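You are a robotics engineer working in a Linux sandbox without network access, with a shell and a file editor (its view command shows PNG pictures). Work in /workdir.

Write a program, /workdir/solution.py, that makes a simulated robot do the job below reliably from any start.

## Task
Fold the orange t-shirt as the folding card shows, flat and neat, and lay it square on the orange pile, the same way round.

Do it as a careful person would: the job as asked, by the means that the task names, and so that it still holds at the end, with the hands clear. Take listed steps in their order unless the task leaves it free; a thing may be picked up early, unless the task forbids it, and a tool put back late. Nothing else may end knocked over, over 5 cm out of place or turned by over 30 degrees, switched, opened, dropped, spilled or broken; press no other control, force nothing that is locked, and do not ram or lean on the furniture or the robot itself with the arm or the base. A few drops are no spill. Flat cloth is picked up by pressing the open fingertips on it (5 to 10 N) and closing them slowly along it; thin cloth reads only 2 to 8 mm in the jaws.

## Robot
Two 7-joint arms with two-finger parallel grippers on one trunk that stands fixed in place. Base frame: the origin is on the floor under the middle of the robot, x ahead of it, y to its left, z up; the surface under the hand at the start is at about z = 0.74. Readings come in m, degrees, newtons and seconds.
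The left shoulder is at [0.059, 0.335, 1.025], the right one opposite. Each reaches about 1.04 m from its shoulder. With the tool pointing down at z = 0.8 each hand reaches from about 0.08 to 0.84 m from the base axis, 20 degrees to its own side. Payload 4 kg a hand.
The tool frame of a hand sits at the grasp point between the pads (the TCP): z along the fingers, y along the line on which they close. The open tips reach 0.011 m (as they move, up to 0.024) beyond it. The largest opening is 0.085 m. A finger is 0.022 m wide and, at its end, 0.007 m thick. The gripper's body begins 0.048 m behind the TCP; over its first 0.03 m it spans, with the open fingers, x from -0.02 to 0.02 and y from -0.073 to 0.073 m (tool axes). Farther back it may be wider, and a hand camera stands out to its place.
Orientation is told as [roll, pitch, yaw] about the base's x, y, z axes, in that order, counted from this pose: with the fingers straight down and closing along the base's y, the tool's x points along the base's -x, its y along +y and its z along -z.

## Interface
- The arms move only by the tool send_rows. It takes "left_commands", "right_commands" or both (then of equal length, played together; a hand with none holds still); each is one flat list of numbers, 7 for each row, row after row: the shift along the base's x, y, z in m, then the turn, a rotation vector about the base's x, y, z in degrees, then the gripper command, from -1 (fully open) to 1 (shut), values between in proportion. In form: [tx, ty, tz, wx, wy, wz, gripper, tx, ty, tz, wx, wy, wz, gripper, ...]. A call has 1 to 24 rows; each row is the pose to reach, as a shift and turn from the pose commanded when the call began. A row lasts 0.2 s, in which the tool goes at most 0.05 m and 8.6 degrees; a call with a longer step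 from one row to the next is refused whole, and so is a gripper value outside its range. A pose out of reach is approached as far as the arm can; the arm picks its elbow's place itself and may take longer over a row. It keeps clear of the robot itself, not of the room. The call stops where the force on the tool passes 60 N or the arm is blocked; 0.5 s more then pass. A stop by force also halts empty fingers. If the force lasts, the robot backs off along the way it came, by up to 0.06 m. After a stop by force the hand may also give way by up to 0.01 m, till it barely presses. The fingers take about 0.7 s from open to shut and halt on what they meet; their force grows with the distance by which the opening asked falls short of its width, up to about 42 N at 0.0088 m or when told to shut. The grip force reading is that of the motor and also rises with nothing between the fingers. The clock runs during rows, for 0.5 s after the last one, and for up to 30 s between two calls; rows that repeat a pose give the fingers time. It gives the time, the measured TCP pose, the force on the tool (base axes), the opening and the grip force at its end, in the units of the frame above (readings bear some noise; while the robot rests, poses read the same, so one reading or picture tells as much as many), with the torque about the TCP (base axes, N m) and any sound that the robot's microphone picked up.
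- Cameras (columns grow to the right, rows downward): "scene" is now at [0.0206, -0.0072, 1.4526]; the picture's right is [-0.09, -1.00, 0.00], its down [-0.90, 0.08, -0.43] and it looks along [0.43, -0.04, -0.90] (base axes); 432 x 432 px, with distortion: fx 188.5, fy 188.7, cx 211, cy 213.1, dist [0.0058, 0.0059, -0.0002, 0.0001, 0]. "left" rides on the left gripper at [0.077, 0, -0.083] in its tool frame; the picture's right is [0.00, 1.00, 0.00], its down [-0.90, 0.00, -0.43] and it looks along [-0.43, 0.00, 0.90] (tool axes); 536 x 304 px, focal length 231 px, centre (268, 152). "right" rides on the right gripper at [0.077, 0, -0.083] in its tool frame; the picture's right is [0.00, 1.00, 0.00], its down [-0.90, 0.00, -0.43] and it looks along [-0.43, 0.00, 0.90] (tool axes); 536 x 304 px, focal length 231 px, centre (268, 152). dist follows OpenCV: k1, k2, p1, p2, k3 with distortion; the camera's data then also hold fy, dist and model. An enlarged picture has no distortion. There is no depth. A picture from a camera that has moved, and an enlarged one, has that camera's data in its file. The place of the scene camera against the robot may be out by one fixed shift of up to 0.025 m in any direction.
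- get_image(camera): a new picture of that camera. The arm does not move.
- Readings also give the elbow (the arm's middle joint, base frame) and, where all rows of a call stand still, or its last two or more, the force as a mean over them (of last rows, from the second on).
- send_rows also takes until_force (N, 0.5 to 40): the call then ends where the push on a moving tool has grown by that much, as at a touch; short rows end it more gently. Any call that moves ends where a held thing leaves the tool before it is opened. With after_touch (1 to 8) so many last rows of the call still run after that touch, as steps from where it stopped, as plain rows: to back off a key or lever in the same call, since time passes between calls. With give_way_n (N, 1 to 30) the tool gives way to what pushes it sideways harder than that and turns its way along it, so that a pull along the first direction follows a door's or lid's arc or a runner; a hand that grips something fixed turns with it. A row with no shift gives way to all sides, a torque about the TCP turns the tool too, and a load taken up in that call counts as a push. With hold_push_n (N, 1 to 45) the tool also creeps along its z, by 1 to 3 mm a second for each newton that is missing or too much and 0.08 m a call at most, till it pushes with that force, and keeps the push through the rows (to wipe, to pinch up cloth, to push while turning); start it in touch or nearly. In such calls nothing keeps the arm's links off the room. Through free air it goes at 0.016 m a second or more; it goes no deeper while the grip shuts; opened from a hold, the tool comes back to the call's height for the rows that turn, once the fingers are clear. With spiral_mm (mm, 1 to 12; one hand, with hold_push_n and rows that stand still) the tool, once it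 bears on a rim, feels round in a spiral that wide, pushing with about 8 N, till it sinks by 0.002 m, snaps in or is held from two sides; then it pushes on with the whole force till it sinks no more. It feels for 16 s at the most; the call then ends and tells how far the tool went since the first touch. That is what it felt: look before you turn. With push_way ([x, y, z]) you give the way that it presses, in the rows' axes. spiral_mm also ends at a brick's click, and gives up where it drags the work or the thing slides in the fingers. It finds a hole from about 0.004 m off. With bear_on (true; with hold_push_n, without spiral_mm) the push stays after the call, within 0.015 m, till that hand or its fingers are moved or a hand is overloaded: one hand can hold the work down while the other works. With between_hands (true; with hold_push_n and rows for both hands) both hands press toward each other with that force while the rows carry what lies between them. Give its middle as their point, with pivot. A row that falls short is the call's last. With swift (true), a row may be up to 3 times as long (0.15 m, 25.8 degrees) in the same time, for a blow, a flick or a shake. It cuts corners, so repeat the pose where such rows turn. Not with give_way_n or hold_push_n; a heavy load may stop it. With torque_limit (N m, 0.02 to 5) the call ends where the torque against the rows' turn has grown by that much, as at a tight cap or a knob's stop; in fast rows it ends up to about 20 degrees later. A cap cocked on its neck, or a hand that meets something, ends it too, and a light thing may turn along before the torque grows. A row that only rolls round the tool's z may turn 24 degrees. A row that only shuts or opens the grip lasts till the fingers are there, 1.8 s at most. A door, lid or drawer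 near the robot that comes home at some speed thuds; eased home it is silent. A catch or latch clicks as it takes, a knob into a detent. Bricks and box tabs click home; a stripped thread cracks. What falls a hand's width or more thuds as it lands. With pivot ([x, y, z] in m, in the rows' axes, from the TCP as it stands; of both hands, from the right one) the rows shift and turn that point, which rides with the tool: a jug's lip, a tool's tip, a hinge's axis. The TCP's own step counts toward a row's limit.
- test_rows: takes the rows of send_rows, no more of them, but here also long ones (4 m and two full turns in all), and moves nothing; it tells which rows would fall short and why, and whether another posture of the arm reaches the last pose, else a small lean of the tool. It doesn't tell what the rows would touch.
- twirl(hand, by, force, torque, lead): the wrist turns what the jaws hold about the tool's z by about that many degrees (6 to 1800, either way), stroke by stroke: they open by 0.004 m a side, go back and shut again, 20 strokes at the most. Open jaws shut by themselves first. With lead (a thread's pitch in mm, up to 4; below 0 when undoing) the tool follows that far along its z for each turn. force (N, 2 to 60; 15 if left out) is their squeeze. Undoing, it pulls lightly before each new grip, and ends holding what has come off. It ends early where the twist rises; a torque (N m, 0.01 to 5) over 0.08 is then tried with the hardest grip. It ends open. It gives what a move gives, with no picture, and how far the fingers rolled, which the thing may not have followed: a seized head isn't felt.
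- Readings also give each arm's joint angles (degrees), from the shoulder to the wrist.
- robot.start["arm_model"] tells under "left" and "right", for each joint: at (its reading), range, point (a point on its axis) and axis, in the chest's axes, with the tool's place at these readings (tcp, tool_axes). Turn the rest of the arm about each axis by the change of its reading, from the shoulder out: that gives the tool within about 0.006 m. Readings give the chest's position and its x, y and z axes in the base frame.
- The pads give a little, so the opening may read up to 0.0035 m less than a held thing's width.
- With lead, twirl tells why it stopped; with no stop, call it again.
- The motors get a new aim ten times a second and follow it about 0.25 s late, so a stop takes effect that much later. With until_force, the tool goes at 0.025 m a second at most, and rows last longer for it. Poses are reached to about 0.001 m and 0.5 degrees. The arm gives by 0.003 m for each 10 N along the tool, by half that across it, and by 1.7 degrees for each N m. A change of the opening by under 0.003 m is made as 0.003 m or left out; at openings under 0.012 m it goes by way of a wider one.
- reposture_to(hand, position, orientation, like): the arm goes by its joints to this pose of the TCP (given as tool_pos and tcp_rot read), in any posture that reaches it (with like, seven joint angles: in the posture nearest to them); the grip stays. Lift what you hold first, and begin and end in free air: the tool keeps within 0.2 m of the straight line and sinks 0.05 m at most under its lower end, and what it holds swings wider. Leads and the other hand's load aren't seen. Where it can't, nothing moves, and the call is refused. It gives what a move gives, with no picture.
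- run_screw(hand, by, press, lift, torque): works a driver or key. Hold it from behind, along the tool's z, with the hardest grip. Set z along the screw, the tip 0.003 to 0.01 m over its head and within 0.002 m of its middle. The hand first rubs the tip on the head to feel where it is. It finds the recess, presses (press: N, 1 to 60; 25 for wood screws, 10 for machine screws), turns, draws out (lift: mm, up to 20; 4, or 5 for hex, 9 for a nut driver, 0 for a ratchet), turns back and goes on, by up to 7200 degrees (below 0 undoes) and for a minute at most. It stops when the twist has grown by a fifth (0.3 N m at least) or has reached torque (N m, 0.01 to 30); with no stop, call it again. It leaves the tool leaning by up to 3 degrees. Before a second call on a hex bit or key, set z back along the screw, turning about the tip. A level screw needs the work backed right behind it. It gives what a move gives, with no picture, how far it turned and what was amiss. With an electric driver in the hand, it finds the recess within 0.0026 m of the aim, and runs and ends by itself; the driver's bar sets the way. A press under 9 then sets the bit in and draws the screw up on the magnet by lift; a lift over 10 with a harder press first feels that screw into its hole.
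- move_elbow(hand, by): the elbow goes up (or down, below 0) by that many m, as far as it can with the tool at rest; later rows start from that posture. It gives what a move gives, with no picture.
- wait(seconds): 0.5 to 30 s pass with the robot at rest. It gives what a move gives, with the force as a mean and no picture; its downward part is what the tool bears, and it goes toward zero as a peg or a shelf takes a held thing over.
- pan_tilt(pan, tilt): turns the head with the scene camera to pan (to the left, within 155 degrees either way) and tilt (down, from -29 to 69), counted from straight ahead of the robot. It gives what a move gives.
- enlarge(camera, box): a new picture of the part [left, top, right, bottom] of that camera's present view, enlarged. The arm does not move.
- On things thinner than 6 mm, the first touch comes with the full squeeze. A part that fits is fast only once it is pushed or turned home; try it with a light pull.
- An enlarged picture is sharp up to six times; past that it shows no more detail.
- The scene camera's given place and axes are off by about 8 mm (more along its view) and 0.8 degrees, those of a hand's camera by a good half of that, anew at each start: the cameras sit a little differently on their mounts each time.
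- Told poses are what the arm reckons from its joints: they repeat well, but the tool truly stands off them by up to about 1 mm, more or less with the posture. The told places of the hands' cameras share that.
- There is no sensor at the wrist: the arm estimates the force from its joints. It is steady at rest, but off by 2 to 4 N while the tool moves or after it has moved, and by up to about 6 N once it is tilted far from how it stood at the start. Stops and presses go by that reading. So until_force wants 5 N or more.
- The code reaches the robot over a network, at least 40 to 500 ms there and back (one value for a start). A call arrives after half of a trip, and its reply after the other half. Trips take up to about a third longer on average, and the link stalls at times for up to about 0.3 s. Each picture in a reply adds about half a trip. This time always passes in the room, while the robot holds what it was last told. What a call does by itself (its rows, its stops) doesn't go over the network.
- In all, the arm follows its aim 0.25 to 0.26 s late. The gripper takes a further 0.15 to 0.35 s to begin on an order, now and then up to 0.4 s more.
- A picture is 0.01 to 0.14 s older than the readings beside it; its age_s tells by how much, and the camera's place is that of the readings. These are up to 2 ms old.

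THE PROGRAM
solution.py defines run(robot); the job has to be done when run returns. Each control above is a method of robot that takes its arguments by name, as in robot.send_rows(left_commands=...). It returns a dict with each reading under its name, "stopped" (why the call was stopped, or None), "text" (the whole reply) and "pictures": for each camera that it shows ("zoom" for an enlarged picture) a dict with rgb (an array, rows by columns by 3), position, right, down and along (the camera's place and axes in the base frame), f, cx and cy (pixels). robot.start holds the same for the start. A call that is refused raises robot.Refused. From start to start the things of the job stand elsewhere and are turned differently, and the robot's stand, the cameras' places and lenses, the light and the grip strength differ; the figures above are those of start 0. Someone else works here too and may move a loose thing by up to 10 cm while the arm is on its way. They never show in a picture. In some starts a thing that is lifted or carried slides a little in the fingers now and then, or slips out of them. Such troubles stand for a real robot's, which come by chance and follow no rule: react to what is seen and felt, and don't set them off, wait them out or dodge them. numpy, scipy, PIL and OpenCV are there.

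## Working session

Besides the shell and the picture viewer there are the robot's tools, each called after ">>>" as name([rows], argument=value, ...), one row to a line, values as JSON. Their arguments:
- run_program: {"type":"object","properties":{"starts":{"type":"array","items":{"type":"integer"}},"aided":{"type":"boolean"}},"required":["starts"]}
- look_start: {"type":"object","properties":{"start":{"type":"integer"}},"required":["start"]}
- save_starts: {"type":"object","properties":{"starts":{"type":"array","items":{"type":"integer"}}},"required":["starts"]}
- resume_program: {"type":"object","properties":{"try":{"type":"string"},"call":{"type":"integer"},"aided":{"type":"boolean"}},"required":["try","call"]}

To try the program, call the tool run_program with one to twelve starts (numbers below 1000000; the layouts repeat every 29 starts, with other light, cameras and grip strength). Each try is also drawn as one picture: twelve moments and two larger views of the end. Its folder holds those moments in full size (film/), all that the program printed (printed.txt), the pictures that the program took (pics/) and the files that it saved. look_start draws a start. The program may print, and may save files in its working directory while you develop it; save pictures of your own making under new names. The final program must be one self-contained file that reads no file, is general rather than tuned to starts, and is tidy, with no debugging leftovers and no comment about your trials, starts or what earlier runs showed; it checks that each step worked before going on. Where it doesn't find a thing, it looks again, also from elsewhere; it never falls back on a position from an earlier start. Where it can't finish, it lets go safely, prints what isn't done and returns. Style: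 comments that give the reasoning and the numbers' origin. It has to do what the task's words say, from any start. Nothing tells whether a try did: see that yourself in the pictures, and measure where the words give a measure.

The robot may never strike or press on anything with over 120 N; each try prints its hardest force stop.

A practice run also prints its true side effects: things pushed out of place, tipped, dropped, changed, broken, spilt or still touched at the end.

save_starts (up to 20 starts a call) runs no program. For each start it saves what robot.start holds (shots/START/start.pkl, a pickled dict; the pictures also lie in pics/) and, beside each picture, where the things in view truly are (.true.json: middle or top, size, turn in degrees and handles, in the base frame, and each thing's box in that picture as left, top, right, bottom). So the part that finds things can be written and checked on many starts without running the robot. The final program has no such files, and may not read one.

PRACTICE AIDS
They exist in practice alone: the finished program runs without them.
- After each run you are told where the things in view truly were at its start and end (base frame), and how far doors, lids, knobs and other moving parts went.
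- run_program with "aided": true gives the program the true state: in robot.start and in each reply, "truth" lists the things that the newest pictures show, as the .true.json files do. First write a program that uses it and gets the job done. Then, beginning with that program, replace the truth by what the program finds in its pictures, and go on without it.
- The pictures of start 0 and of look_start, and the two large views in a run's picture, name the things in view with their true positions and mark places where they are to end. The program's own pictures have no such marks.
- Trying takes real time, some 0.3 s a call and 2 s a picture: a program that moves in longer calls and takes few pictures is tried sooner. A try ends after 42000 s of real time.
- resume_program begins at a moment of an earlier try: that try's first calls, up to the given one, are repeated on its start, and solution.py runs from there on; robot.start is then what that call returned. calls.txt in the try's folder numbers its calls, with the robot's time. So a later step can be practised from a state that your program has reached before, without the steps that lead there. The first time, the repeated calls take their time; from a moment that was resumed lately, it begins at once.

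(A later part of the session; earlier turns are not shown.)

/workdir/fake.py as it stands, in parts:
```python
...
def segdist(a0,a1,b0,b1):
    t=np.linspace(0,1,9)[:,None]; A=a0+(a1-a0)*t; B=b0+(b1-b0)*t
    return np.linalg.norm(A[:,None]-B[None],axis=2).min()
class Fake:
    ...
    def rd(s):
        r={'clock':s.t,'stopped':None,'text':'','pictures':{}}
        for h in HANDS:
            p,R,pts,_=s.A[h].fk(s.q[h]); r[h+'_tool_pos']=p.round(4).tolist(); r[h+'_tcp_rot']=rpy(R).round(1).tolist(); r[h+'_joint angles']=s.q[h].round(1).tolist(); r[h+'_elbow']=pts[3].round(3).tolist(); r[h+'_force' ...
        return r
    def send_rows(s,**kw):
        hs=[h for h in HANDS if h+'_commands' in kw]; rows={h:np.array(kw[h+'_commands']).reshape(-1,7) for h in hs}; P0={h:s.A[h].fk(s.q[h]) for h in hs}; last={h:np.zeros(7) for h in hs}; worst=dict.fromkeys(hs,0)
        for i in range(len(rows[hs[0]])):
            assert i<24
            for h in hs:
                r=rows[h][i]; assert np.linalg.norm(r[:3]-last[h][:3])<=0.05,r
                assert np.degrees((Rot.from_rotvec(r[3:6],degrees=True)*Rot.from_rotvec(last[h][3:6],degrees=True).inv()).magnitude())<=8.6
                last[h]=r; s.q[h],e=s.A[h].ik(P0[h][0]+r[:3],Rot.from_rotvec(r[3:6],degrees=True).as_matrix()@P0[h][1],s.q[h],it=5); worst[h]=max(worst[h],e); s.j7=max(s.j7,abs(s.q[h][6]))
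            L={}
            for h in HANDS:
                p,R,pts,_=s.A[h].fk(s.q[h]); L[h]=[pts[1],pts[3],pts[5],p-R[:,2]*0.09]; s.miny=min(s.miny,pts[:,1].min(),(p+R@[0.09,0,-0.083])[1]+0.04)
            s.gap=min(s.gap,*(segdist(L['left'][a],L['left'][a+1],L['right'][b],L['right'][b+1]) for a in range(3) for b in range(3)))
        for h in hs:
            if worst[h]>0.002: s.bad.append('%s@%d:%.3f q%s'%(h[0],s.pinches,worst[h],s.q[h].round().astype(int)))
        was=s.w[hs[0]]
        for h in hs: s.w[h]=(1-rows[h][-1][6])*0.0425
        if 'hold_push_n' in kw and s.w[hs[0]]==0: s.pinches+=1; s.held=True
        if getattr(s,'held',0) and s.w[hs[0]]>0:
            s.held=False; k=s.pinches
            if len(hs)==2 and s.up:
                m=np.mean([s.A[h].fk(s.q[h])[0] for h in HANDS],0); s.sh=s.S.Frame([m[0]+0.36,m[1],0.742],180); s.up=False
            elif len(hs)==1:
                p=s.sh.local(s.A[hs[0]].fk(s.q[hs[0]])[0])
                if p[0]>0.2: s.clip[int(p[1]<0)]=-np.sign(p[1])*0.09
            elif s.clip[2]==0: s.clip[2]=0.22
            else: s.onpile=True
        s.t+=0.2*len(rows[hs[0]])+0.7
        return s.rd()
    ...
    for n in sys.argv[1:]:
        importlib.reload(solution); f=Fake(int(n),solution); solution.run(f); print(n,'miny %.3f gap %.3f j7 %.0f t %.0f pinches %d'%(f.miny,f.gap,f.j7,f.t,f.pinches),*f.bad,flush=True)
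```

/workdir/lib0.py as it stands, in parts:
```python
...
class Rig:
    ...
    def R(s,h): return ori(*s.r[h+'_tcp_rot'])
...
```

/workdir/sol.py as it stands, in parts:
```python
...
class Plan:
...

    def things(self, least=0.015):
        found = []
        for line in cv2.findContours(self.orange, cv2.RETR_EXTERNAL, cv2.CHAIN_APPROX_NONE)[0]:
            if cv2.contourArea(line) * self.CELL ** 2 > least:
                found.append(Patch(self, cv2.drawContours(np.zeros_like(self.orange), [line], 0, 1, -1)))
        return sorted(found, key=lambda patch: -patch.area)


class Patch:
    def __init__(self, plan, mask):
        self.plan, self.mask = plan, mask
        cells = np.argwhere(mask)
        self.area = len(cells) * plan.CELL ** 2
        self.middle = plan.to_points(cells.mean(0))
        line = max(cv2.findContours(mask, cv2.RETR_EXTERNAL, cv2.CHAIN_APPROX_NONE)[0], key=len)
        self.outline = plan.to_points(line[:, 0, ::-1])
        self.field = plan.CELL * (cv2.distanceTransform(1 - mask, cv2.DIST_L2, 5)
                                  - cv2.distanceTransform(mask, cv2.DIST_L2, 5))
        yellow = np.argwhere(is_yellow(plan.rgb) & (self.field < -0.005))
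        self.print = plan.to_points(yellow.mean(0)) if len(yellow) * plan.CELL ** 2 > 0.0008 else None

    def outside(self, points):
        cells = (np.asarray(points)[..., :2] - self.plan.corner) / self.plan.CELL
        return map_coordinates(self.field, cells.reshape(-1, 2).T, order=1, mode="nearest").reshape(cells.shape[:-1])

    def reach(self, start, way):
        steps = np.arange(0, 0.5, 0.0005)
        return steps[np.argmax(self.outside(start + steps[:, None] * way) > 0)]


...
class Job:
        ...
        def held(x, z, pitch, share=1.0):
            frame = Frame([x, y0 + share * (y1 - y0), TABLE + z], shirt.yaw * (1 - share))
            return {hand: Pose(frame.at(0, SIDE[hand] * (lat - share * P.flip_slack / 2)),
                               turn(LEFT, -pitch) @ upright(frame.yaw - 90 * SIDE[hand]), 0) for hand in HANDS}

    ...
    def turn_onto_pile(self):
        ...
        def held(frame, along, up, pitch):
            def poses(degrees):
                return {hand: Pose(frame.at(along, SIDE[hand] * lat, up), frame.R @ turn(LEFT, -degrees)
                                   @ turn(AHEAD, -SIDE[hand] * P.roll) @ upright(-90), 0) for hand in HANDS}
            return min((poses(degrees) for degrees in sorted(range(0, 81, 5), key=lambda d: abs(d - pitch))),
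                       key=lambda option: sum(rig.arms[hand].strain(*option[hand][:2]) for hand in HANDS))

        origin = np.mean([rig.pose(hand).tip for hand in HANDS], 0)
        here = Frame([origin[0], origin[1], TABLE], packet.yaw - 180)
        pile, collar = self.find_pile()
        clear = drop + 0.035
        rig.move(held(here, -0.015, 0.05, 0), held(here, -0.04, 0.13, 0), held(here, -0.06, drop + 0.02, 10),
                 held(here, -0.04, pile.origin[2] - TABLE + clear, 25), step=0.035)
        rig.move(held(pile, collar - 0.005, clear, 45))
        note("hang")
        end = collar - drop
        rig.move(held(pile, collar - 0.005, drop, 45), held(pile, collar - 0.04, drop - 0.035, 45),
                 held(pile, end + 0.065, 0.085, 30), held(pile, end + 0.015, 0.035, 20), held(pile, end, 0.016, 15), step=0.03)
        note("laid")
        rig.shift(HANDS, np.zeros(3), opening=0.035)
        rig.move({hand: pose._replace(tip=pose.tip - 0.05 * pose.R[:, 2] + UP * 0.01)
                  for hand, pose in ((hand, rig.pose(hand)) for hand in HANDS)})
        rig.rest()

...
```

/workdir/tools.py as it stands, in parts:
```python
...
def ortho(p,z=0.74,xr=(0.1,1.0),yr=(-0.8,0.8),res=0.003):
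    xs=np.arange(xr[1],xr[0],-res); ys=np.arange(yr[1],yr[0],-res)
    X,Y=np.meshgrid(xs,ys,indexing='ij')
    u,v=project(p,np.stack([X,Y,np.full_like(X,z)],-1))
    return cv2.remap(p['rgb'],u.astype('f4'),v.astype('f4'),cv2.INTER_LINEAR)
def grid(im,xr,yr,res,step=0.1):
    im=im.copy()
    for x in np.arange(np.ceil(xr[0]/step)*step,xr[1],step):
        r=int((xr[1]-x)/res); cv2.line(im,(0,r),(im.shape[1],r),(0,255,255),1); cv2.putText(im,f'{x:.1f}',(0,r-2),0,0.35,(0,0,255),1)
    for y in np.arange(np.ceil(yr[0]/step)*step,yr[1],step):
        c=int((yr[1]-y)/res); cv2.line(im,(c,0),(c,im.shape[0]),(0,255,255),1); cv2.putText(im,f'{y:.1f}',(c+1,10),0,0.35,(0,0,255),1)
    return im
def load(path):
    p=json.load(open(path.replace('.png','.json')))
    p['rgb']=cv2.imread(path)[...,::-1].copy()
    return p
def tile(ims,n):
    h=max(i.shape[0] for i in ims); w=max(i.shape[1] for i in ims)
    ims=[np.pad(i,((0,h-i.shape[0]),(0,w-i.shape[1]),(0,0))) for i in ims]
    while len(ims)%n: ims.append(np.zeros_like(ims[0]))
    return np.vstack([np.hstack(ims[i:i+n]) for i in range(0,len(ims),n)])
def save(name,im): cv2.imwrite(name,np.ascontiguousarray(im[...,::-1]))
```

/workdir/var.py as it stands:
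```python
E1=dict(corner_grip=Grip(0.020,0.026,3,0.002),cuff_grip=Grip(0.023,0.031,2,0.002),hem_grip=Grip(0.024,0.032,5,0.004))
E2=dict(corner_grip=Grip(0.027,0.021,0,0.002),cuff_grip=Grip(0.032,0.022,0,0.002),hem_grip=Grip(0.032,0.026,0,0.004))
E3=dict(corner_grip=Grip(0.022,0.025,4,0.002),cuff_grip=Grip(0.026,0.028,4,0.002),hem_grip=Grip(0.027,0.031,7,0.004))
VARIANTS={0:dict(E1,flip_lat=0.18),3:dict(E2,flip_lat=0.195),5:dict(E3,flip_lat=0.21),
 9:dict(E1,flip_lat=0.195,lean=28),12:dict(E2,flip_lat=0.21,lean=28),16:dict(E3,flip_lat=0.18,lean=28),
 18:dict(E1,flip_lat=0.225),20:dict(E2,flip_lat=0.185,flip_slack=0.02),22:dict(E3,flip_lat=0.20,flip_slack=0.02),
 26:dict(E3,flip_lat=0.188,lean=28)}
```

```bash
cd /workdir && python3 - <<'E'
s=open('fake.py').read()
s=s.replace("s.miny=min(s.miny,pts[:,1].min(),(p+R@[0.09,0,-0.083])[1]+0.04)","ys=np.r_[pts[:,1],(p+R@[0.09,0,-0.083])[1]+0.04]\n                if ys.min()<s.miny and s.t>5: s.miny=ys.min(); s.wy=(s.pinches,int(ys.argmin()))")
s=s.replace("s.gap=min(s.gap,*(segdist(L['left'][a],L['left'][a+1],L['right'][b],L['right'][b+1]) for a in range(3) for b in range(3)))","g=min((segdist(L['left'][a],L['left'][a+1],L['right'][b],L['right'][b+1]),a,b) for a in range(3) for b in range(3))\n            if g[0]<s.gap: s.gap=g[0]; s.wg=(s.pinches,s.held if hasattr(s,'held') else 0,g[1:],np.round(L['left'][1:],2).tolist(),np.round(L['right'][1:],2).tolist())")
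s=s.replace(",*f.bad,",",f.wy,f.wg if f.gap<0.11 else '',*f.bad,")
open('fake.py','w').write(s)
E
python3 fake.py 0 1 3 4 7 10 15 20 22 23 24 25 26 27 28 2>&1 | tail -16; python3 - <<'E'
from tools import *
ims=[]
for n in (21,22,13,1,3,7,10,20):
    d=pickle.load(open(f'/workdir/shots/{n}/start.pkl','rb')); im=ortho(d['pictures']['scene'],0.74,(0.15,0.85),(-0.75,0.7),0.002); im=grid(im,(0.15,0.85),(-0.75,0.7),0.002,0.1); cv2.putText(im,str(n),(30,40),0,1,(255,0,0),2); ims.append(im)
save('/workdir/v/a.png',tile(ims,2))
E
```

```text
0 miny -0.376 gap 0.059 j7 149 t 127 pinches 7 (7, 3) (7, True, (0, 1), [[0.34, 0.49, 1.29], [0.43, 0.73, 1.1], [0.44, 0.6, 0.93]], [[0.17, 0.05, 1.16], [0.21, 0.36, 1.1], [0.33, 0.41, 0.93]])
1 miny -0.420 gap 0.116 j7 143 t 136 pinches 7 (7, 3) 
3 miny -0.429 gap 0.116 j7 146 t 131 pinches 7 (7, 3) 
4 miny -0.401 gap 0.085 j7 150 t 135 pinches 7 (7, 3) (7, True, (0, 1), [[0.31, 0.49, 1.32], [0.28, 0.71, 1.09], [0.32, 0.59, 0.91]], [[-0.04, 0.05, 1.17], [0.15, 0.29, 1.09], [0.25, 0.37, 0.91]])
7 miny -0.376 gap 0.116 j7 151 t 129 pinches 7 (7, 3) 
10 miny -0.403 gap 0.116 j7 151 t 135 pinches 7 (7, 3) 
15 miny -0.406 gap 0.101 j7 141 t 132 pinches 7 (7, 3) (7, True, (0, 1), [[0.29, 0.51, 1.32], [0.39, 0.72, 1.1], [0.41, 0.59, 0.93]], [[0.17, 0.03, 1.21], [0.21, 0.33, 1.1], [0.32, 0.39, 0.93]])
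20 miny -0.401 gap 0.116 j7 150 t 134 pinches 7 (7, 3) 
22 miny -0.458 gap 0.116 j7 145 t 129 pinches 7 (7, 3) 
23 miny -0.412 gap 0.116 j7 143 t 135 pinches 7 (7, 3) 
24 miny -0.406 gap 0.116 j7 147 t 135 pinches 7 (7, 3) 
25 miny -0.378 gap 0.116 j7 143 t 129 pinches 7 (7, 3) 
26 miny -0.402 gap 0.116 j7 147 t 141 pinches 7 (7, 3) 
27 miny -0.377 gap 0.116 j7 160 t 130 pinches 7 (7, 3) 
28 miny -0.377 gap 0.065 j7 158 t 126 pinches 7 (7, 3) (7, True, (0, 1), [[0.34, 0.5, 1.29], [0.38, 0.75, 1.1], [0.41, 0.63, 0.93]], [[0.17, 0.05, 1.17], [0.21, 0.36, 1.1], [0.32, 0.42, 0.93]])
```

View /workdir/v/a.png

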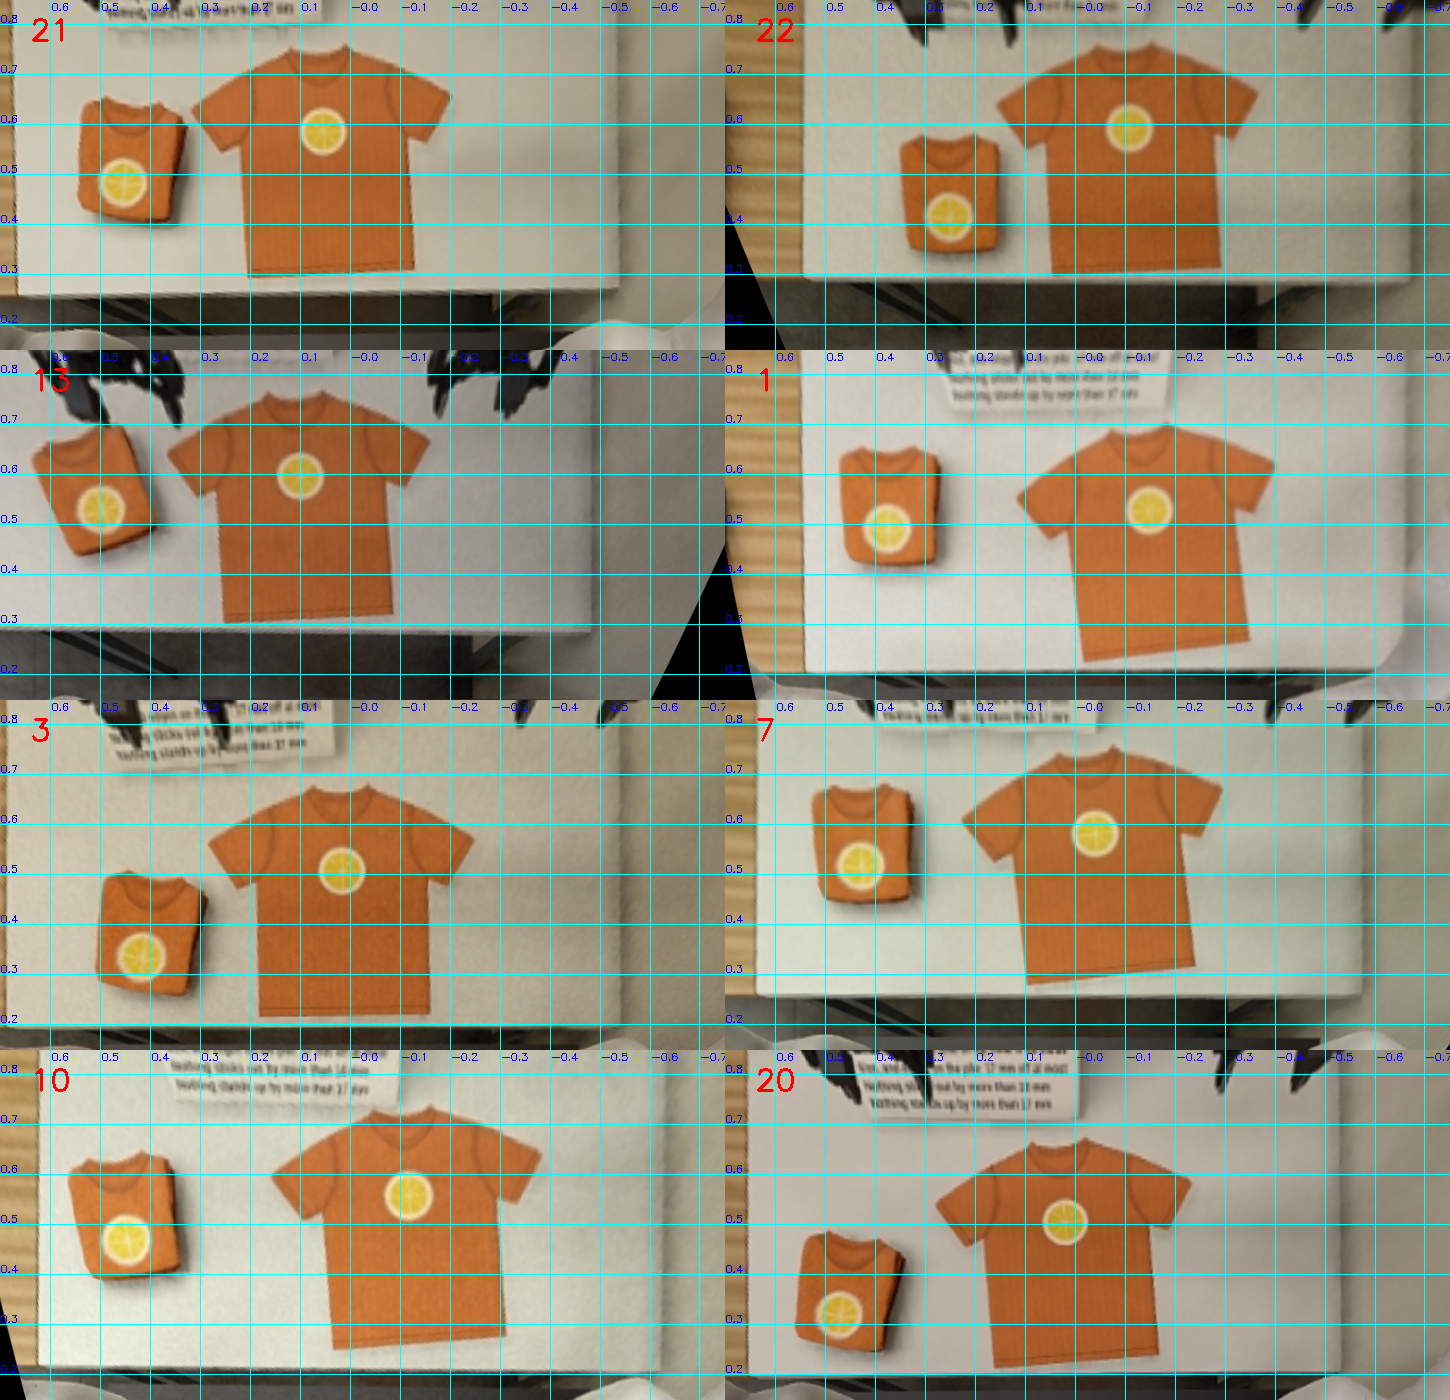

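```bash
cd /workdir && python3 - <<'E'
s=open('sol.py').read()
a=s.index('    def things(self'); b=s.index('class Patch')
s=s[:a]+'''    def things(self, least=0.015):
        solid = np.zeros_like(self.orange)
        cv2.drawContours(solid, cv2.findContours(self.orange, cv2.RETR_EXTERNAL, cv2.CHAIN_APPROX_NONE)[0], -1, 1, -1)
        cores = (cv2.distanceTransform(solid, cv2.DIST_L2, 5) * self.CELL > 0.025).astype(np.uint8)
        gap, owner = cv2.distanceTransformWithLabels(1 - cores, cv2.DIST_L2, 5)
        masks = ((owner == label) & (solid > 0) & (gap * self.CELL < 0.07) for label in np.unique(owner[cores > 0]))
        found = [Patch(self, mask.astype(np.uint8)) for mask in masks if mask.sum() * self.CELL ** 2 > least]
        return sorted(found, key=lambda patch: -patch.area)


'''+s[b:]
s=s.replace("sorted(range(0, 81, 5), key","sorted(range(-15, 81, 5), key")
s=s.replace("held(pile, collar - 0.005, clear, 45)","held(pile, collar - 0.005, clear, 25)")
s=s.replace("held(pile, collar - 0.005, drop, 45), held(pile, collar - 0.04, drop - 0.035, 45)","held(pile, collar - 0.005, drop, 25), held(pile, collar - 0.04, drop - 0.035, 22)")
s=s.replace("0.085, 30), held(pile, end + 0.015, 0.035, 20), held(pile, end, 0.016, 15)","0.085, 10), held(pile, end + 0.015, 0.035, 4), held(pile, end, 0.016, 0)")
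open('sol.py','w').write(s)
E
cat sol.py dev.py var.py > solution.py; time python3 fake.py 0 3 4 13 15 16 19 21 22 23 28 2>&1 | cut -c1-250
```

```text
0 miny -0.376 gap 0.099 j7 149 t 127 pinches 7 (7, 3) (7, True, (0, 1), [[0.31, 0.48, 1.33], [0.48, 0.71, 1.2], [0.55, 0.54, 1.08]], [[0.17, 0.03, 1.21], [0.25, 0.33, 1.2], [0.43, 0.35, 1.08]])
3 miny -0.429 gap 0.116 j7 146 t 131 pinches 7 (7, 3) 
4 miny -0.401 gap 0.116 j7 150 t 135 pinches 7 (7, 3) 
13 miny -0.407 gap 0.116 j7 142 t 137 pinches 7 (7, 3) 
15 miny -0.406 gap 0.116 j7 141 t 132 pinches 7 (7, 3) 
16 miny -0.376 gap 0.116 j7 152 t 136 pinches 7 (7, 3) 
19 miny -0.382 gap 0.116 j7 145 t 126 pinches 7 (7, 3) 
21 miny -0.378 gap 0.116 j7 161 t 129 pinches 7 (7, 3) 
22 miny -0.458 gap 0.116 j7 145 t 129 pinches 7 (7, 3) 
23 miny -0.412 gap 0.116 j7 143 t 135 pinches 7 (7, 3) 
28 miny -0.377 gap 0.095 j7 158 t 127 pinches 7 (7, 3) (7, True, (0, 1), [[0.3, 0.49, 1.33], [0.41, 0.74, 1.18], [0.52, 0.58, 1.07]], [[0.17, 0.04, 1.2], [0.24, 0.34, 1.18], [0.43, 0.37, 1.07]])
real	0m27.643s
user	0m26.114s
sys	0m2.008s
```

>>> run_program(starts=[0,3,5,9,12,16,18,20,22,26], aided=true)

```text
start 0: the program ran to its end; ended at 118 s after 60 calls; force stops 1, the hardest at 62 N; side effects: child tee is still touched; picture: runs/009_start0/film.png
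truly, at the start (base frame, m): orange t-shirt middle [0.521, 0.037, 0.742], its own corners (two of the hem, then the upper outer ends) [[0.282, 0.193, 0.742], [0.298, -0.14, 0.742], [0.648, -0.209, 0.743], [0.623, 0.294, 0.742]], the middle of its top edge [0.724, 0.047, 0.742], 100% lying open; folded orange t-shirt middle [0.463, 0.46, 0.771], turned -121.0 degrees; folded orange t-shirt middle [0.471, 0.463, 0.75], turned -123.0 degrees; folding card middle [0.845, 0.199, 0.873], turned -87.0 degrees
truly, at the end (base frame, m): orange t-shirt middle [0.556, -0.019, 0.746], its own corners (two of the hem, then the upper outer ends) [[0.754, 0.082, 0.742], [0.706, -0.196, 0.747], [0.475, -0.006, 0.765], [0.485, 0.209, 0.747]], the middle of its top edge [0.358, -0.023, 0.742], 73% lying open; folding card middle [0.845, 0.199, 0.873], turned -87.0 degrees
stopped in row 7 (left hand): the force on the tool passed its limit at 62 N (the readings are from after the stop); the commanded pose is now the measured one

start 3: the program ran to its end; ended at 79 s after 38 calls; force stops 0; side effects: none; picture: runs/009_start3/film.png
truly, at the start (base frame, m): orange t-shirt middle [0.45, -0.003, 0.742], its own corners (two of the hem, then the upper outer ends) [[0.216, 0.16, 0.742], [0.222, -0.173, 0.742], [0.569, -0.253, 0.743], [0.56, 0.252, 0.743]], the middle of its top edge [0.653, 0.001, 0.742], 100% lying open; folded orange t-shirt middle [0.368, 0.358, 0.771], turned -98.0 degrees; folded orange t-shirt middle [0.378, 0.354, 0.75], turned -100.0 degrees; folding card middle [0.792, 0.228, 0.873], turned -86.0 degrees
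truly, at the end (base frame, m): orange t-shirt middle [0.267, -0.055, 0.715], its own corners (two of the hem, then the upper outer ends) [[0.497, 0.039, 0.744], [0.411, -0.263, 0.746], [0.183, -0.243, 0.603], [0.206, 0.212, 0.743]], the middle of its top edge [0.185, 0.001, 0.596], 67% lying open; folded orange t-shirt middle [0.368, 0.358, 0.771], turned -98.0 degrees; folded orange t-shirt middle [0.378, 0.354, 0.75], turned -100.0 degrees; folding card middle [0.792, 0.228, 0.873], turned -86.0 degrees
stopped in row 17 (right hand): the arm was blocked (upper arm on something outside); the commanded pose is now the measured one

start 5: the program crashed; ended at 70 s after 34 calls; force stops 0; side effects: child tee on the floor; picture: runs/009_start5/film.png
truly, at the start (base frame, m): orange t-shirt middle [0.476, -0.013, 0.742], its own corners (two of the hem, then the upper outer ends) [[0.235, 0.14, 0.742], [0.255, -0.192, 0.742], [0.605, -0.258, 0.743], [0.576, 0.246, 0.743]], the middle of its top edge [0.679, -0.001, 0.742], 100% lying open; folded orange t-shirt middle [0.432, 0.456, 0.771], turned -100.0 degrees; folded orange t-shirt middle [0.442, 0.454, 0.75], turned -103.0 degrees; folding card middle [0.811, 0.218, 0.873], turned -90.0 degrees
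truly, at the end (base frame, m): orange t-shirt middle [0.203, 0.005, 0.053], its own corners (two of the hem, then the upper outer ends) [[0.118, 0.16, 0.053], [0.128, -0.091, 0.062], [0.233, -0.208, 0.003], [0.217, 0.184, 0.003]], the middle of its top edge [0.213, -0.02, 0.048], 29% lying open; folded orange t-shirt middle [0.432, 0.456, 0.771], turned -100.0 degrees; folded orange t-shirt middle [0.442, 0.454, 0.75], turned -103.0 degrees; folding card middle [0.811, 0.218, 0.873], turned -90.0 degrees
Traceback (most recent call last):
  File "solution.py", line 633, in run
    job.do()
    ~~~~~~^^
  File "solution.py", line 585, in do
    self.open_collar()
    ~~~~~~~~~~~~~~~~^^
  File "solution.py", line 467, in open_collar
    patch = self.look()
  File "solution.py", line 393, in look
    patch = min(things, key=lambda thing: np.linalg.norm(thing.middle - self.middle))
ValueError: min() iterable argument is empty

start 9: the program crashed; ended at 146 s after 61 calls; force stops 0; side effects: child tee on the floor; picture: runs/009_start9/film.png
truly, at the start (base frame, m): orange t-shirt middle [0.519, -0.02, 0.742], its own corners (two of the hem, then the upper outer ends) [[0.273, 0.124, 0.742], [0.304, -0.208, 0.742], [0.657, -0.261, 0.743], [0.61, 0.241, 0.743]], the middle of its top edge [0.721, -0.002, 0.742], 100% lying open; folded orange t-shirt middle [0.459, 0.366, 0.771], turned -81.0 degrees; folded orange t-shirt middle [0.47, 0.377, 0.75], turned -84.0 degrees; folding card middle [0.836, 0.286, 0.873], turned -85.0 degrees
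truly, at the end (base frame, m): orange t-shirt middle [0.241, 0.031, 0.04], its own corners (two of the hem, then the upper outer ends) [[0.293, 0.122, 0.04], [0.214, -0.09, 0.074], [0.158, -0.09, 0.054], [0.312, 0.236, 0.001]], the middle of its top edge [0.267, 0.013, 0.002], 22% lying open; folded orange t-shirt middle [0.459, 0.366, 0.771], turned -81.0 degrees; folded orange t-shirt middle [0.47, 0.377, 0.75], turned -84.0 degrees; folding card middle [0.836, 0.286, 0.873], turned -85.0 degrees
Traceback (most recent call last):
  File "solution.py", line 633, in run
    job.do()
    ~~~~~~^^
  File "solution.py", line 586, in do
    self.fold_sides()
    ~~~~~~~~~~~~~~~^^
  File "solution.py", line 511, in fold_sides
    self.fold_in(side, 0.018, P.corner_grip, P.fold_hem, kept)
    ~~~~~~~~~~~~^^^^^^^^^^^^^^^^^^^^^^^^^^^^^^^^^^^^^^^^^^^^^^
  File "solution.py", line 495, in fold_in
    shirt, edge = self.take(find)
                  ~~~~~~~~~^^^^^^
  File "solution.py", line 422, in take
    bites, found = find()
                   ~~~~^^
  File "solution.py", line 489, in find
    patch = self.look()
  File "solution.py", line 393, in look
    patch = min(things, key=lambda thing: np.linalg.norm(thing.middle - self.middle))
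ValueError: min() iterable argument is empty

start 12: the program crashed; ended at 71 s after 34 calls; force stops 0; side effects: child tee on the floor; picture: runs/009_start12/film.png
truly, at the start (base frame, m): orange t-shirt middle [0.472, 0.021, 0.742], its own corners (two of the hem, then the upper outer ends) [[0.227, 0.166, 0.742], [0.256, -0.165, 0.742], [0.608, -0.221, 0.743], [0.564, 0.282, 0.743]], the middle of its top edge [0.674, 0.038, 0.742], 100% lying open; folded orange t-shirt middle [0.521, 0.421, 0.771], turned -100.0 degrees; folded orange t-shirt middle [0.531, 0.419, 0.75], turned -103.0 degrees; folding card middle [0.789, 0.285, 0.873], turned -94.0 degrees
truly, at the end (base frame, m): orange t-shirt middle [0.198, -0.009, 0.054], its own corners (two of the hem, then the upper outer ends) [[0.129, 0.103, 0.078], [0.124, -0.135, 0.051], [0.215, -0.198, 0.002], [0.203, 0.2, 0.005]], the middle of its top edge [0.16, -0.008, 0.048], 28% lying open; folded orange t-shirt middle [0.521, 0.421, 0.771], turned -100.0 degrees; folded orange t-shirt middle [0.531, 0.419, 0.75], turned -103.0 degrees; folding card middle [0.789, 0.285, 0.873], turned -94.0 degrees
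Traceback (most recent call last):
  File "solution.py", line 633, in run
    job.do()
    ~~~~~~^^
  File "solution.py", line 585, in do
    self.open_collar()
    ~~~~~~~~~~~~~~~~^^
  File "solution.py", line 467, in open_collar
    patch = self.look()
  File "solution.py", line 393, in look
    patch = min(things, key=lambda thing: np.linalg.norm(thing.middle - self.middle))
ValueError: min() iterable argument is empty

start 16: the program ran to its end; ended at 211 s after 99 calls; force stops 0; side effects: none; picture: runs/009_start16/film.png
truly, at the start (base frame, m): orange t-shirt middle [0.507, 0.052, 0.742], its own corners (two of the hem, then the upper outer ends) [[0.27, 0.211, 0.742], [0.281, -0.121, 0.742], [0.63, -0.196, 0.743], [0.614, 0.308, 0.743]], the middle of its top edge [0.71, 0.059, 0.742], 100% lying open; folded orange t-shirt middle [0.529, 0.531, 0.771], turned -75.0 degrees; folding card middle [0.845, 0.225, 0.873], turned -92.0 degrees; folded orange t-shirt middle [0.538, 0.543, 0.75], turned -77.0 degrees
truly, at the end (base frame, m): orange t-shirt middle [0.517, 0.535, 0.793], its own corners (two of the hem, then the upper outer ends) [[0.57, 0.611, 0.786], [0.587, 0.463, 0.784], [0.591, 0.484, 0.783], [0.577, 0.54, 0.783]], the middle of its top edge [0.632, 0.594, 0.782], 35% lying open; folded orange t-shirt middle [0.528, 0.531, 0.771], turned -75.0 degrees; folded orange t-shirt middle [0.538, 0.543, 0.75], turned -77.0 degrees

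start 18: the program ran to its end; ended at 82 s after 38 calls; force stops 0; side effects: child tee is still touched; picture: runs/009_start18/film.png
truly, at the start (base frame, m): orange t-shirt middle [0.479, -0.015, 0.742], its own corners (two of the hem, then the upper outer ends) [[0.24, 0.141, 0.742], [0.255, -0.191, 0.742], [0.605, -0.261, 0.743], [0.582, 0.243, 0.743]], the middle of its top edge [0.682, -0.005, 0.742], 100% lying open; folded orange t-shirt middle [0.461, 0.437, 0.771], turned -79.0 degrees; folded orange t-shirt middle [0.472, 0.449, 0.75], turned -82.0 degrees; folding card middle [0.78, 0.261, 0.873], turned -90.0 degrees
truly, at the end (base frame, m): orange t-shirt middle [0.253, -0.002, 0.699], its own corners (two of the hem, then the upper outer ends) [[0.441, 0.164, 0.747], [0.444, -0.158, 0.753], [0.167, -0.203, 0.621], [0.17, 0.196, 0.62]], the middle of its top edge [0.184, -0.002, 0.558], 60% lying open; folded orange t-shirt middle [0.461, 0.437, 0.771], turned -79.0 degrees; folded orange t-shirt middle [0.472, 0.449, 0.75], turned -82.0 degrees
stopped in row 14 (right hand): the arm was blocked (upper arm on something outside); the commanded pose is now the measured one

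start 20: the program crashed; ended at 81 s after 34 calls; force stops 0; side effects: child tee on the floor; picture: runs/009_start20/film.png
truly, at the start (base frame, m): orange t-shirt middle [0.451, 0.002, 0.742], its own corners (two of the hem, then the upper outer ends) [[0.208, 0.15, 0.742], [0.233, -0.182, 0.742], [0.585, -0.241, 0.743], [0.547, 0.262, 0.743]], the middle of its top edge [0.653, 0.017, 0.742], 100% lying open; folded orange t-shirt middle [0.354, 0.429, 0.771], turned -99.0 degrees; folding card middle [0.796, 0.186, 0.873], turned -91.0 degrees; folded orange t-shirt middle [0.364, 0.426, 0.75], turned -102.0 degrees
truly, at the end (base frame, m): orange t-shirt middle [0.213, -0.019, 0.047], its own corners (two of the hem, then the upper outer ends) [[0.113, 0.131, 0.056], [0.138, -0.146, 0.048], [0.25, -0.215, 0.001], [0.211, 0.165, 0.001]], the middle of its top edge [0.231, -0.029, 0.048], 32% lying open; folded orange t-shirt middle [0.354, 0.429, 0.771], turned -99.0 degrees; folded orange t-shirt middle [0.364, 0.426, 0.75], turned -102.0 degrees; folding card middle [0.796, 0.186, 0.873], turned -91.0 degrees
Traceback (most recent call last):
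  File "solution.py", line 633, in run
    job.do()
    ~~~~~~^^
  File "solution.py", line 585, in do
    self.open_collar()
    ~~~~~~~~~~~~~~~~^^
  File "solution.py", line 467, in open_collar
    patch = self.look()
  File "solution.py", line 393, in look
    patch = min(things, key=lambda thing: np.linalg.norm(thing.middle - self.middle))
ValueError: min() iterable argument is empty

start 22: the program crashed; ended at 84 s after 34 calls; force stops 0; side effects: child tee on the floor; picture: runs/009_start22/film.png
truly, at the start (base frame, m): orange t-shirt middle [0.544, -0.091, 0.742], its own corners (two of the hem, then the upper outer ends) [[0.304, 0.062, 0.742], [0.322, -0.271, 0.742], [0.672, -0.337, 0.742], [0.644, 0.167, 0.743]], the middle of its top edge [0.747, -0.08, 0.742], 100% lying open; folded orange t-shirt middle [0.451, 0.25, 0.771], turned -88.0 degrees; folded orange t-shirt middle [0.461, 0.255, 0.75], turned -90.0 degrees
truly, at the end (base frame, m): orange t-shirt middle [0.287, -0.148, 0.018], its own corners (two of the hem, then the upper outer ends) [[0.253, -0.041, 0.037], [0.225, -0.263, 0.037], [0.324, -0.372, 0.002], [0.336, 0.072, 0.001]], the middle of its top edge [0.314, -0.149, 0.002], 34% lying open; folded orange t-shirt middle [0.451, 0.25, 0.771], turned -88.0 degrees; folded orange t-shirt middle [0.461, 0.255, 0.75], turned -90.0 degrees
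Traceback (most recent call last):
  File "solution.py", line 633, in run
    job.do()
    ~~~~~~^^
  File "solution.py", line 585, in do
    self.open_collar()
    ~~~~~~~~~~~~~~~~^^
  File "solution.py", line 467, in open_collar
    patch = self.look()
  File "solution.py", line 393, in look
    patch = min(things, key=lambda thing: np.linalg.norm(thing.middle - self.middle))
ValueError: min() iterable argument is empty

start 26: the program ran to its end; ended at 221 s after 94 calls; force stops 1, the hardest at 60 N; side effects: none; picture: runs/009_start26/film.png
truly, at the start (base frame, m): orange t-shirt middle [0.472, -0.085, 0.742], its own corners (two of the hem, then the upper outer ends) [[0.229, 0.064, 0.742], [0.253, -0.268, 0.742], [0.604, -0.329, 0.743], [0.568, 0.175, 0.742]], the middle of its top edge [0.674, -0.071, 0.742], 100% lying open; folding card middle [0.791, 0.133, 0.873], turned -92.0 degrees; folded orange t-shirt middle [0.508, 0.43, 0.771], turned -75.0 degrees; folded orange t-shirt middle [0.518, 0.442, 0.75], turned -77.0 degrees
truly, at the end (base frame, m): orange t-shirt middle [0.439, 0.32, 0.777], its own corners (two of the hem, then the upper outer ends) [[0.502, 0.405, 0.788], [0.47, 0.214, 0.749], [0.426, 0.309, 0.817], [0.507, 0.31, 0.759]], the middle of its top edge [0.56, 0.307, 0.75], 27% lying open; folded orange t-shirt middle [0.506, 0.429, 0.771], turned -74.0 degrees; folded orange t-shirt middle [0.516, 0.441, 0.75], turned -77.0 degrees; folding card middle [0.792, 0.133, 0.873], turned -92.0 degrees
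stopped in row 9 (right hand): the force on the tool passed its limit at 60 N (the readings are from after the stop); the commanded pose is now the measured one
```

```bash
cd /workdir; for r in 0 3 5 9 12 16 18 20 22 26; do echo "== $r"; cat runs/009_start$r/log.txt; done
```

```text
== 0
[13 26 70] calibration 0.981 2.9
[16 26 74] shirt 0.291 0.025 3.3 | true 0.290 0.026 2.8
[19 38 455] pinch 3.2 2.8
[22 42 605] up
[28 52 818] flipped 0.728 -0.001 180.6 collar 7.1 rest 4.9 20.0 36.4
[29 52 819] edge 0.046 0.729 -0.001 180.7
[32 64 1042] pinch 3.2
[38 73 1212] edge 0.225 0.745 -0.124 161.6
[41 80 1286] pinch 2.8
[47 88 1413] edge 0.000 0.740 -0.137 160.5
[50 96 1463] pinch 0.000
[54 102 1515] edge 0.000 0.738 -0.141 159.8
[57 115 1652] pinch 2.1
[59 117 1694] TROUBLE stopped in row 7 (left hand): the force on the tool passed its limit at 62 N (the readings are from after the stop); the commanded pose is now the measured one
== 3
[13 26 71] calibration 1.1 2.6
[16 26 76] shirt 0.219 -0.007 1.1 | true 0.219 -0.006 1.0
[19 38 487] pinch 3.6 4.3
[22 43 650] up
[28 53 889] flipped 0.649 -0.052 179.3 collar 84.8 rest 8.3 65.3 84.8
[34 67 1039] flipped 0.472 -0.124 162.9 collar 87.1 rest 9.7 85.1 94.5
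[37 79 1125] TROUBLE stopped in row 17 (right hand): the arm was blocked (upper arm on something outside); the commanded pose is now the measured one
== 5
[13 27 75] calibration 0.913 2.7
[16 27 81] shirt 0.245 -0.026 3.4 | true 0.245 -0.026 3.4
[19 40 459] pinch 2.8 3.2
[22 44 713] up
[28 54 991] flipped 0.669 0.002 180.3 collar 103.5 rest 4.7 82.2 103.5
== 9
[13 28 79] calibration 1.3 3.4
[16 28 85] shirt 0.289 -0.043 5.7 | true 0.288 -0.042 5.3
[19 48 729] pinch 3.1 2.5
[22 54 917] up
[28 65 1149] flipped 0.716 -0.043 180.0 collar 94.4 rest 5.7 72.4 94.4
[34 82 1298] flipped 0.521 0.060 201.8 collar 54.6 rest 6.5 45.2 54.6
[40 97 1371] flipped 0.517 0.058 201.3 collar 99.0 rest 6.4 92.6 111.7
[41 97 1373] edge 0.164 0.518 0.057 201.2
[44 106 1439] pinch 1.9
[51 119 1568] edge 0.204 0.500 0.074 206.7
[54 131 1756] pinch 2.5
== 12
[13 28 74] calibration 1.0 3.4
[16 28 81] shirt 0.241 -0.000 5.3 | true 0.241 0.001 5.0
[19 38 299] pinch 2.4 2.0
[22 44 514] up
[28 55 761] flipped 0.668 0.003 180.4 collar 98.8 rest 6.8 77.9 98.8
== 16
[13 28 78] calibration 0.939 2.1
[16 28 84] shirt 0.276 0.045 2.1 | true 0.276 0.045 1.9
[19 38 295] pinch 2.1 2.1
[22 43 493] up
[28 55 752] flipped 0.713 -0.006 179.1 collar 6.3 rest 4.2 7.8 34.1
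[29 55 754] edge 0.160 0.713 -0.007 179.0
[32 63 835] pinch 2.3
[39 73 1013] edge 0.195 0.720 -0.012 180.0
[42 81 1118] pinch 2.1
[49 92 1276] edge 0.163 0.720 -0.011 180.3
[52 104 1426] pinch 3.1
[59 116 1530] edge 0.255 0.701 -0.097 167.4
[62 128 1701] pinch 4.4
[69 141 1859] strip 0.152 0.176 0.197 0.200 0.190 0.236 0.226 0.218 181.2
[72 154 2050] pinch 2.1 3.9
[81 167 2272] packet 0.199 0.248 0.111 0.120 176.3
[84 181 2516] pinch 7.3 3.1
[88 189 2752] hang
[90 193 2893] laid
[99 210 3064] done
== 18
[13 26 75] calibration 1.1 3.6
[16 26 80] shirt 0.247 -0.025 2.8 | true 0.247 -0.025 2.6
[19 40 504] pinch 3.1 4.1
[22 44 671] up
[28 54 876] flipped 0.674 -0.004 179.7 collar 108.4 rest 3.5 86.3 108.4
[34 70 1194] flipped 0.441 -0.000 180.4 collar 37.2 rest 5.9 52.6 82.8
[37 81 1366] TROUBLE stopped in row 14 (right hand): the arm was blocked (upper arm on something outside); the commanded pose is now the measured one
== 20
[13 29 81] calibration 0.769 1.8
[16 29 89] shirt 0.221 -0.016 4.5 | true 0.221 -0.016 4.3
[19 46 484] pinch 1.9 4.1
[22 52 697] up
[28 64 943] flipped 0.648 0.002 180.4 collar 92.8 rest 6.6 70.6 92.8
== 22
[13 30 84] calibration 1.2 2.6
[16 30 93] shirt 0.312 -0.107 3.7 | true 0.313 -0.105 3.1
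[19 48 486] pinch 3.7 3.3
[22 53 700] up
[28 66 955] flipped 0.741 -0.140 181.4 collar 103.2 rest 6.5 81.0 103.2
== 26
[13 29 84] calibration 1.0 2.9
[16 29 93] shirt 0.241 -0.103 4.5 | true 0.241 -0.102 4.1
[19 46 563] pinch 2.4 2.0
[22 51 740] up
[28 63 960] flipped 0.669 0.000 180.6 collar 6.1 rest 3.1 7.2 25.6
[29 63 963] edge 0.164 0.669 0.000 180.6
[32 71 1050] pinch 2.4
[38 80 1194] edge 0.196 0.677 0.004 181.8
[41 93 1372] pinch 2.4
[48 106 1489] edge 0.168 0.676 0.004 182.1
[51 114 1550] pinch 1.5
[58 126 1682] edge 0.256 0.662 -0.088 169.6
[61 139 1849] pinch 3.6
[68 154 2002] strip 0.157 0.179 0.202 0.200 0.188 0.234 0.224 0.221 181.8
[71 167 2201] pinch 3.2 3.2
[80 183 2412] packet 0.200 0.248 0.112 0.117 177.4
[83 197 2637] pinch 7.7 6.5
[87 207 2942] hang
[89 212 3067] laid
[93 220 3290] TROUBLE stopped in row 9 (right hand): the force on the tool passed its limit at 60 N (the readings are from after the stop); the commanded pose is now the measured one
```

```bash
cd /workdir && cat > zs.py <<'E'
# zs.py RUN starts cam idxs ncol scale out : chosen pictures (by order among that camera's) of several starts
import sys,glob
from tools import *
run,starts,cam,idx,n,sc=sys.argv[1:7]; out=sys.argv[7] if len(sys.argv)>7 else 'v/a.png'
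ims=[]
for s in starts.split(','):
    fs=sorted(f for c in cam.split(',') for f in glob.glob(f'runs/{run}_start{s}/pics/*_{c}.png') if '/000_' not in f)
    if ':' in idx: a,b=idx.split(':'); sel=fs[int(a or 0):int(b) if b else None]
    else: sel=[fs[int(i)] if -len(fs)<=int(i)<len(fs) else None for i in idx.split(',')]
    for f in sel:
        if f is None: ims.append(np.zeros((10,10,3),'u1')); continue
        im=cv2.imread(f)[...,::-1]; im=np.clip(im*(185/np.percentile(im,90)),0,255).astype('u1'); im=cv2.resize(im,None,fx=float(sc),fy=float(sc),interpolation=cv2.INTER_AREA)
        cv2.putText(im,s+':'+f.split('/')[-1][:5],(3,14),0,0.5,(0,255,0),1); ims.append(im)
save(out,tile(ims,int(n)))
E
python3 zs.py 009 0,3,5,9,12,16,18,20,22,26 zoom 5,6 6 0.62
```

```text
(no output)
```

View /workdir/v/a.png

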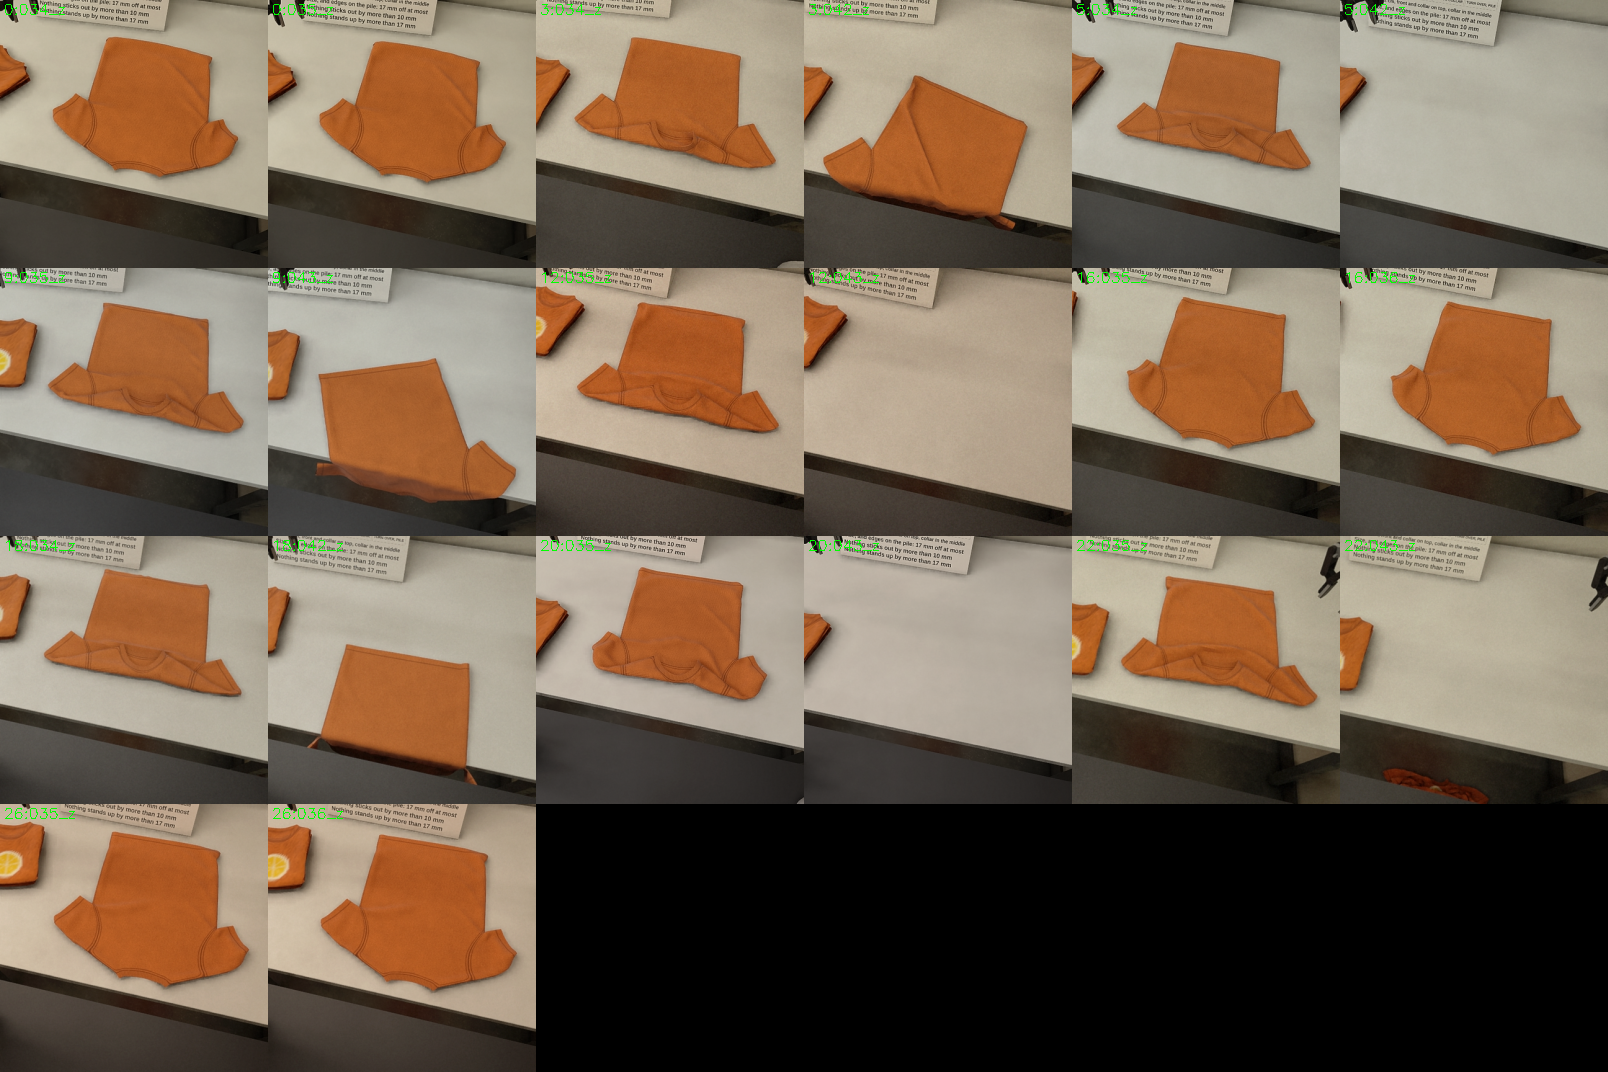

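```bash
cd /workdir && python3 zs.py 009 16,26 zoom 7: 5 0.74; python3 zs.py 009 0,16,26,3,9,20 zoom 4 3 0.8 v/b.png
```

```text
(no output)
```

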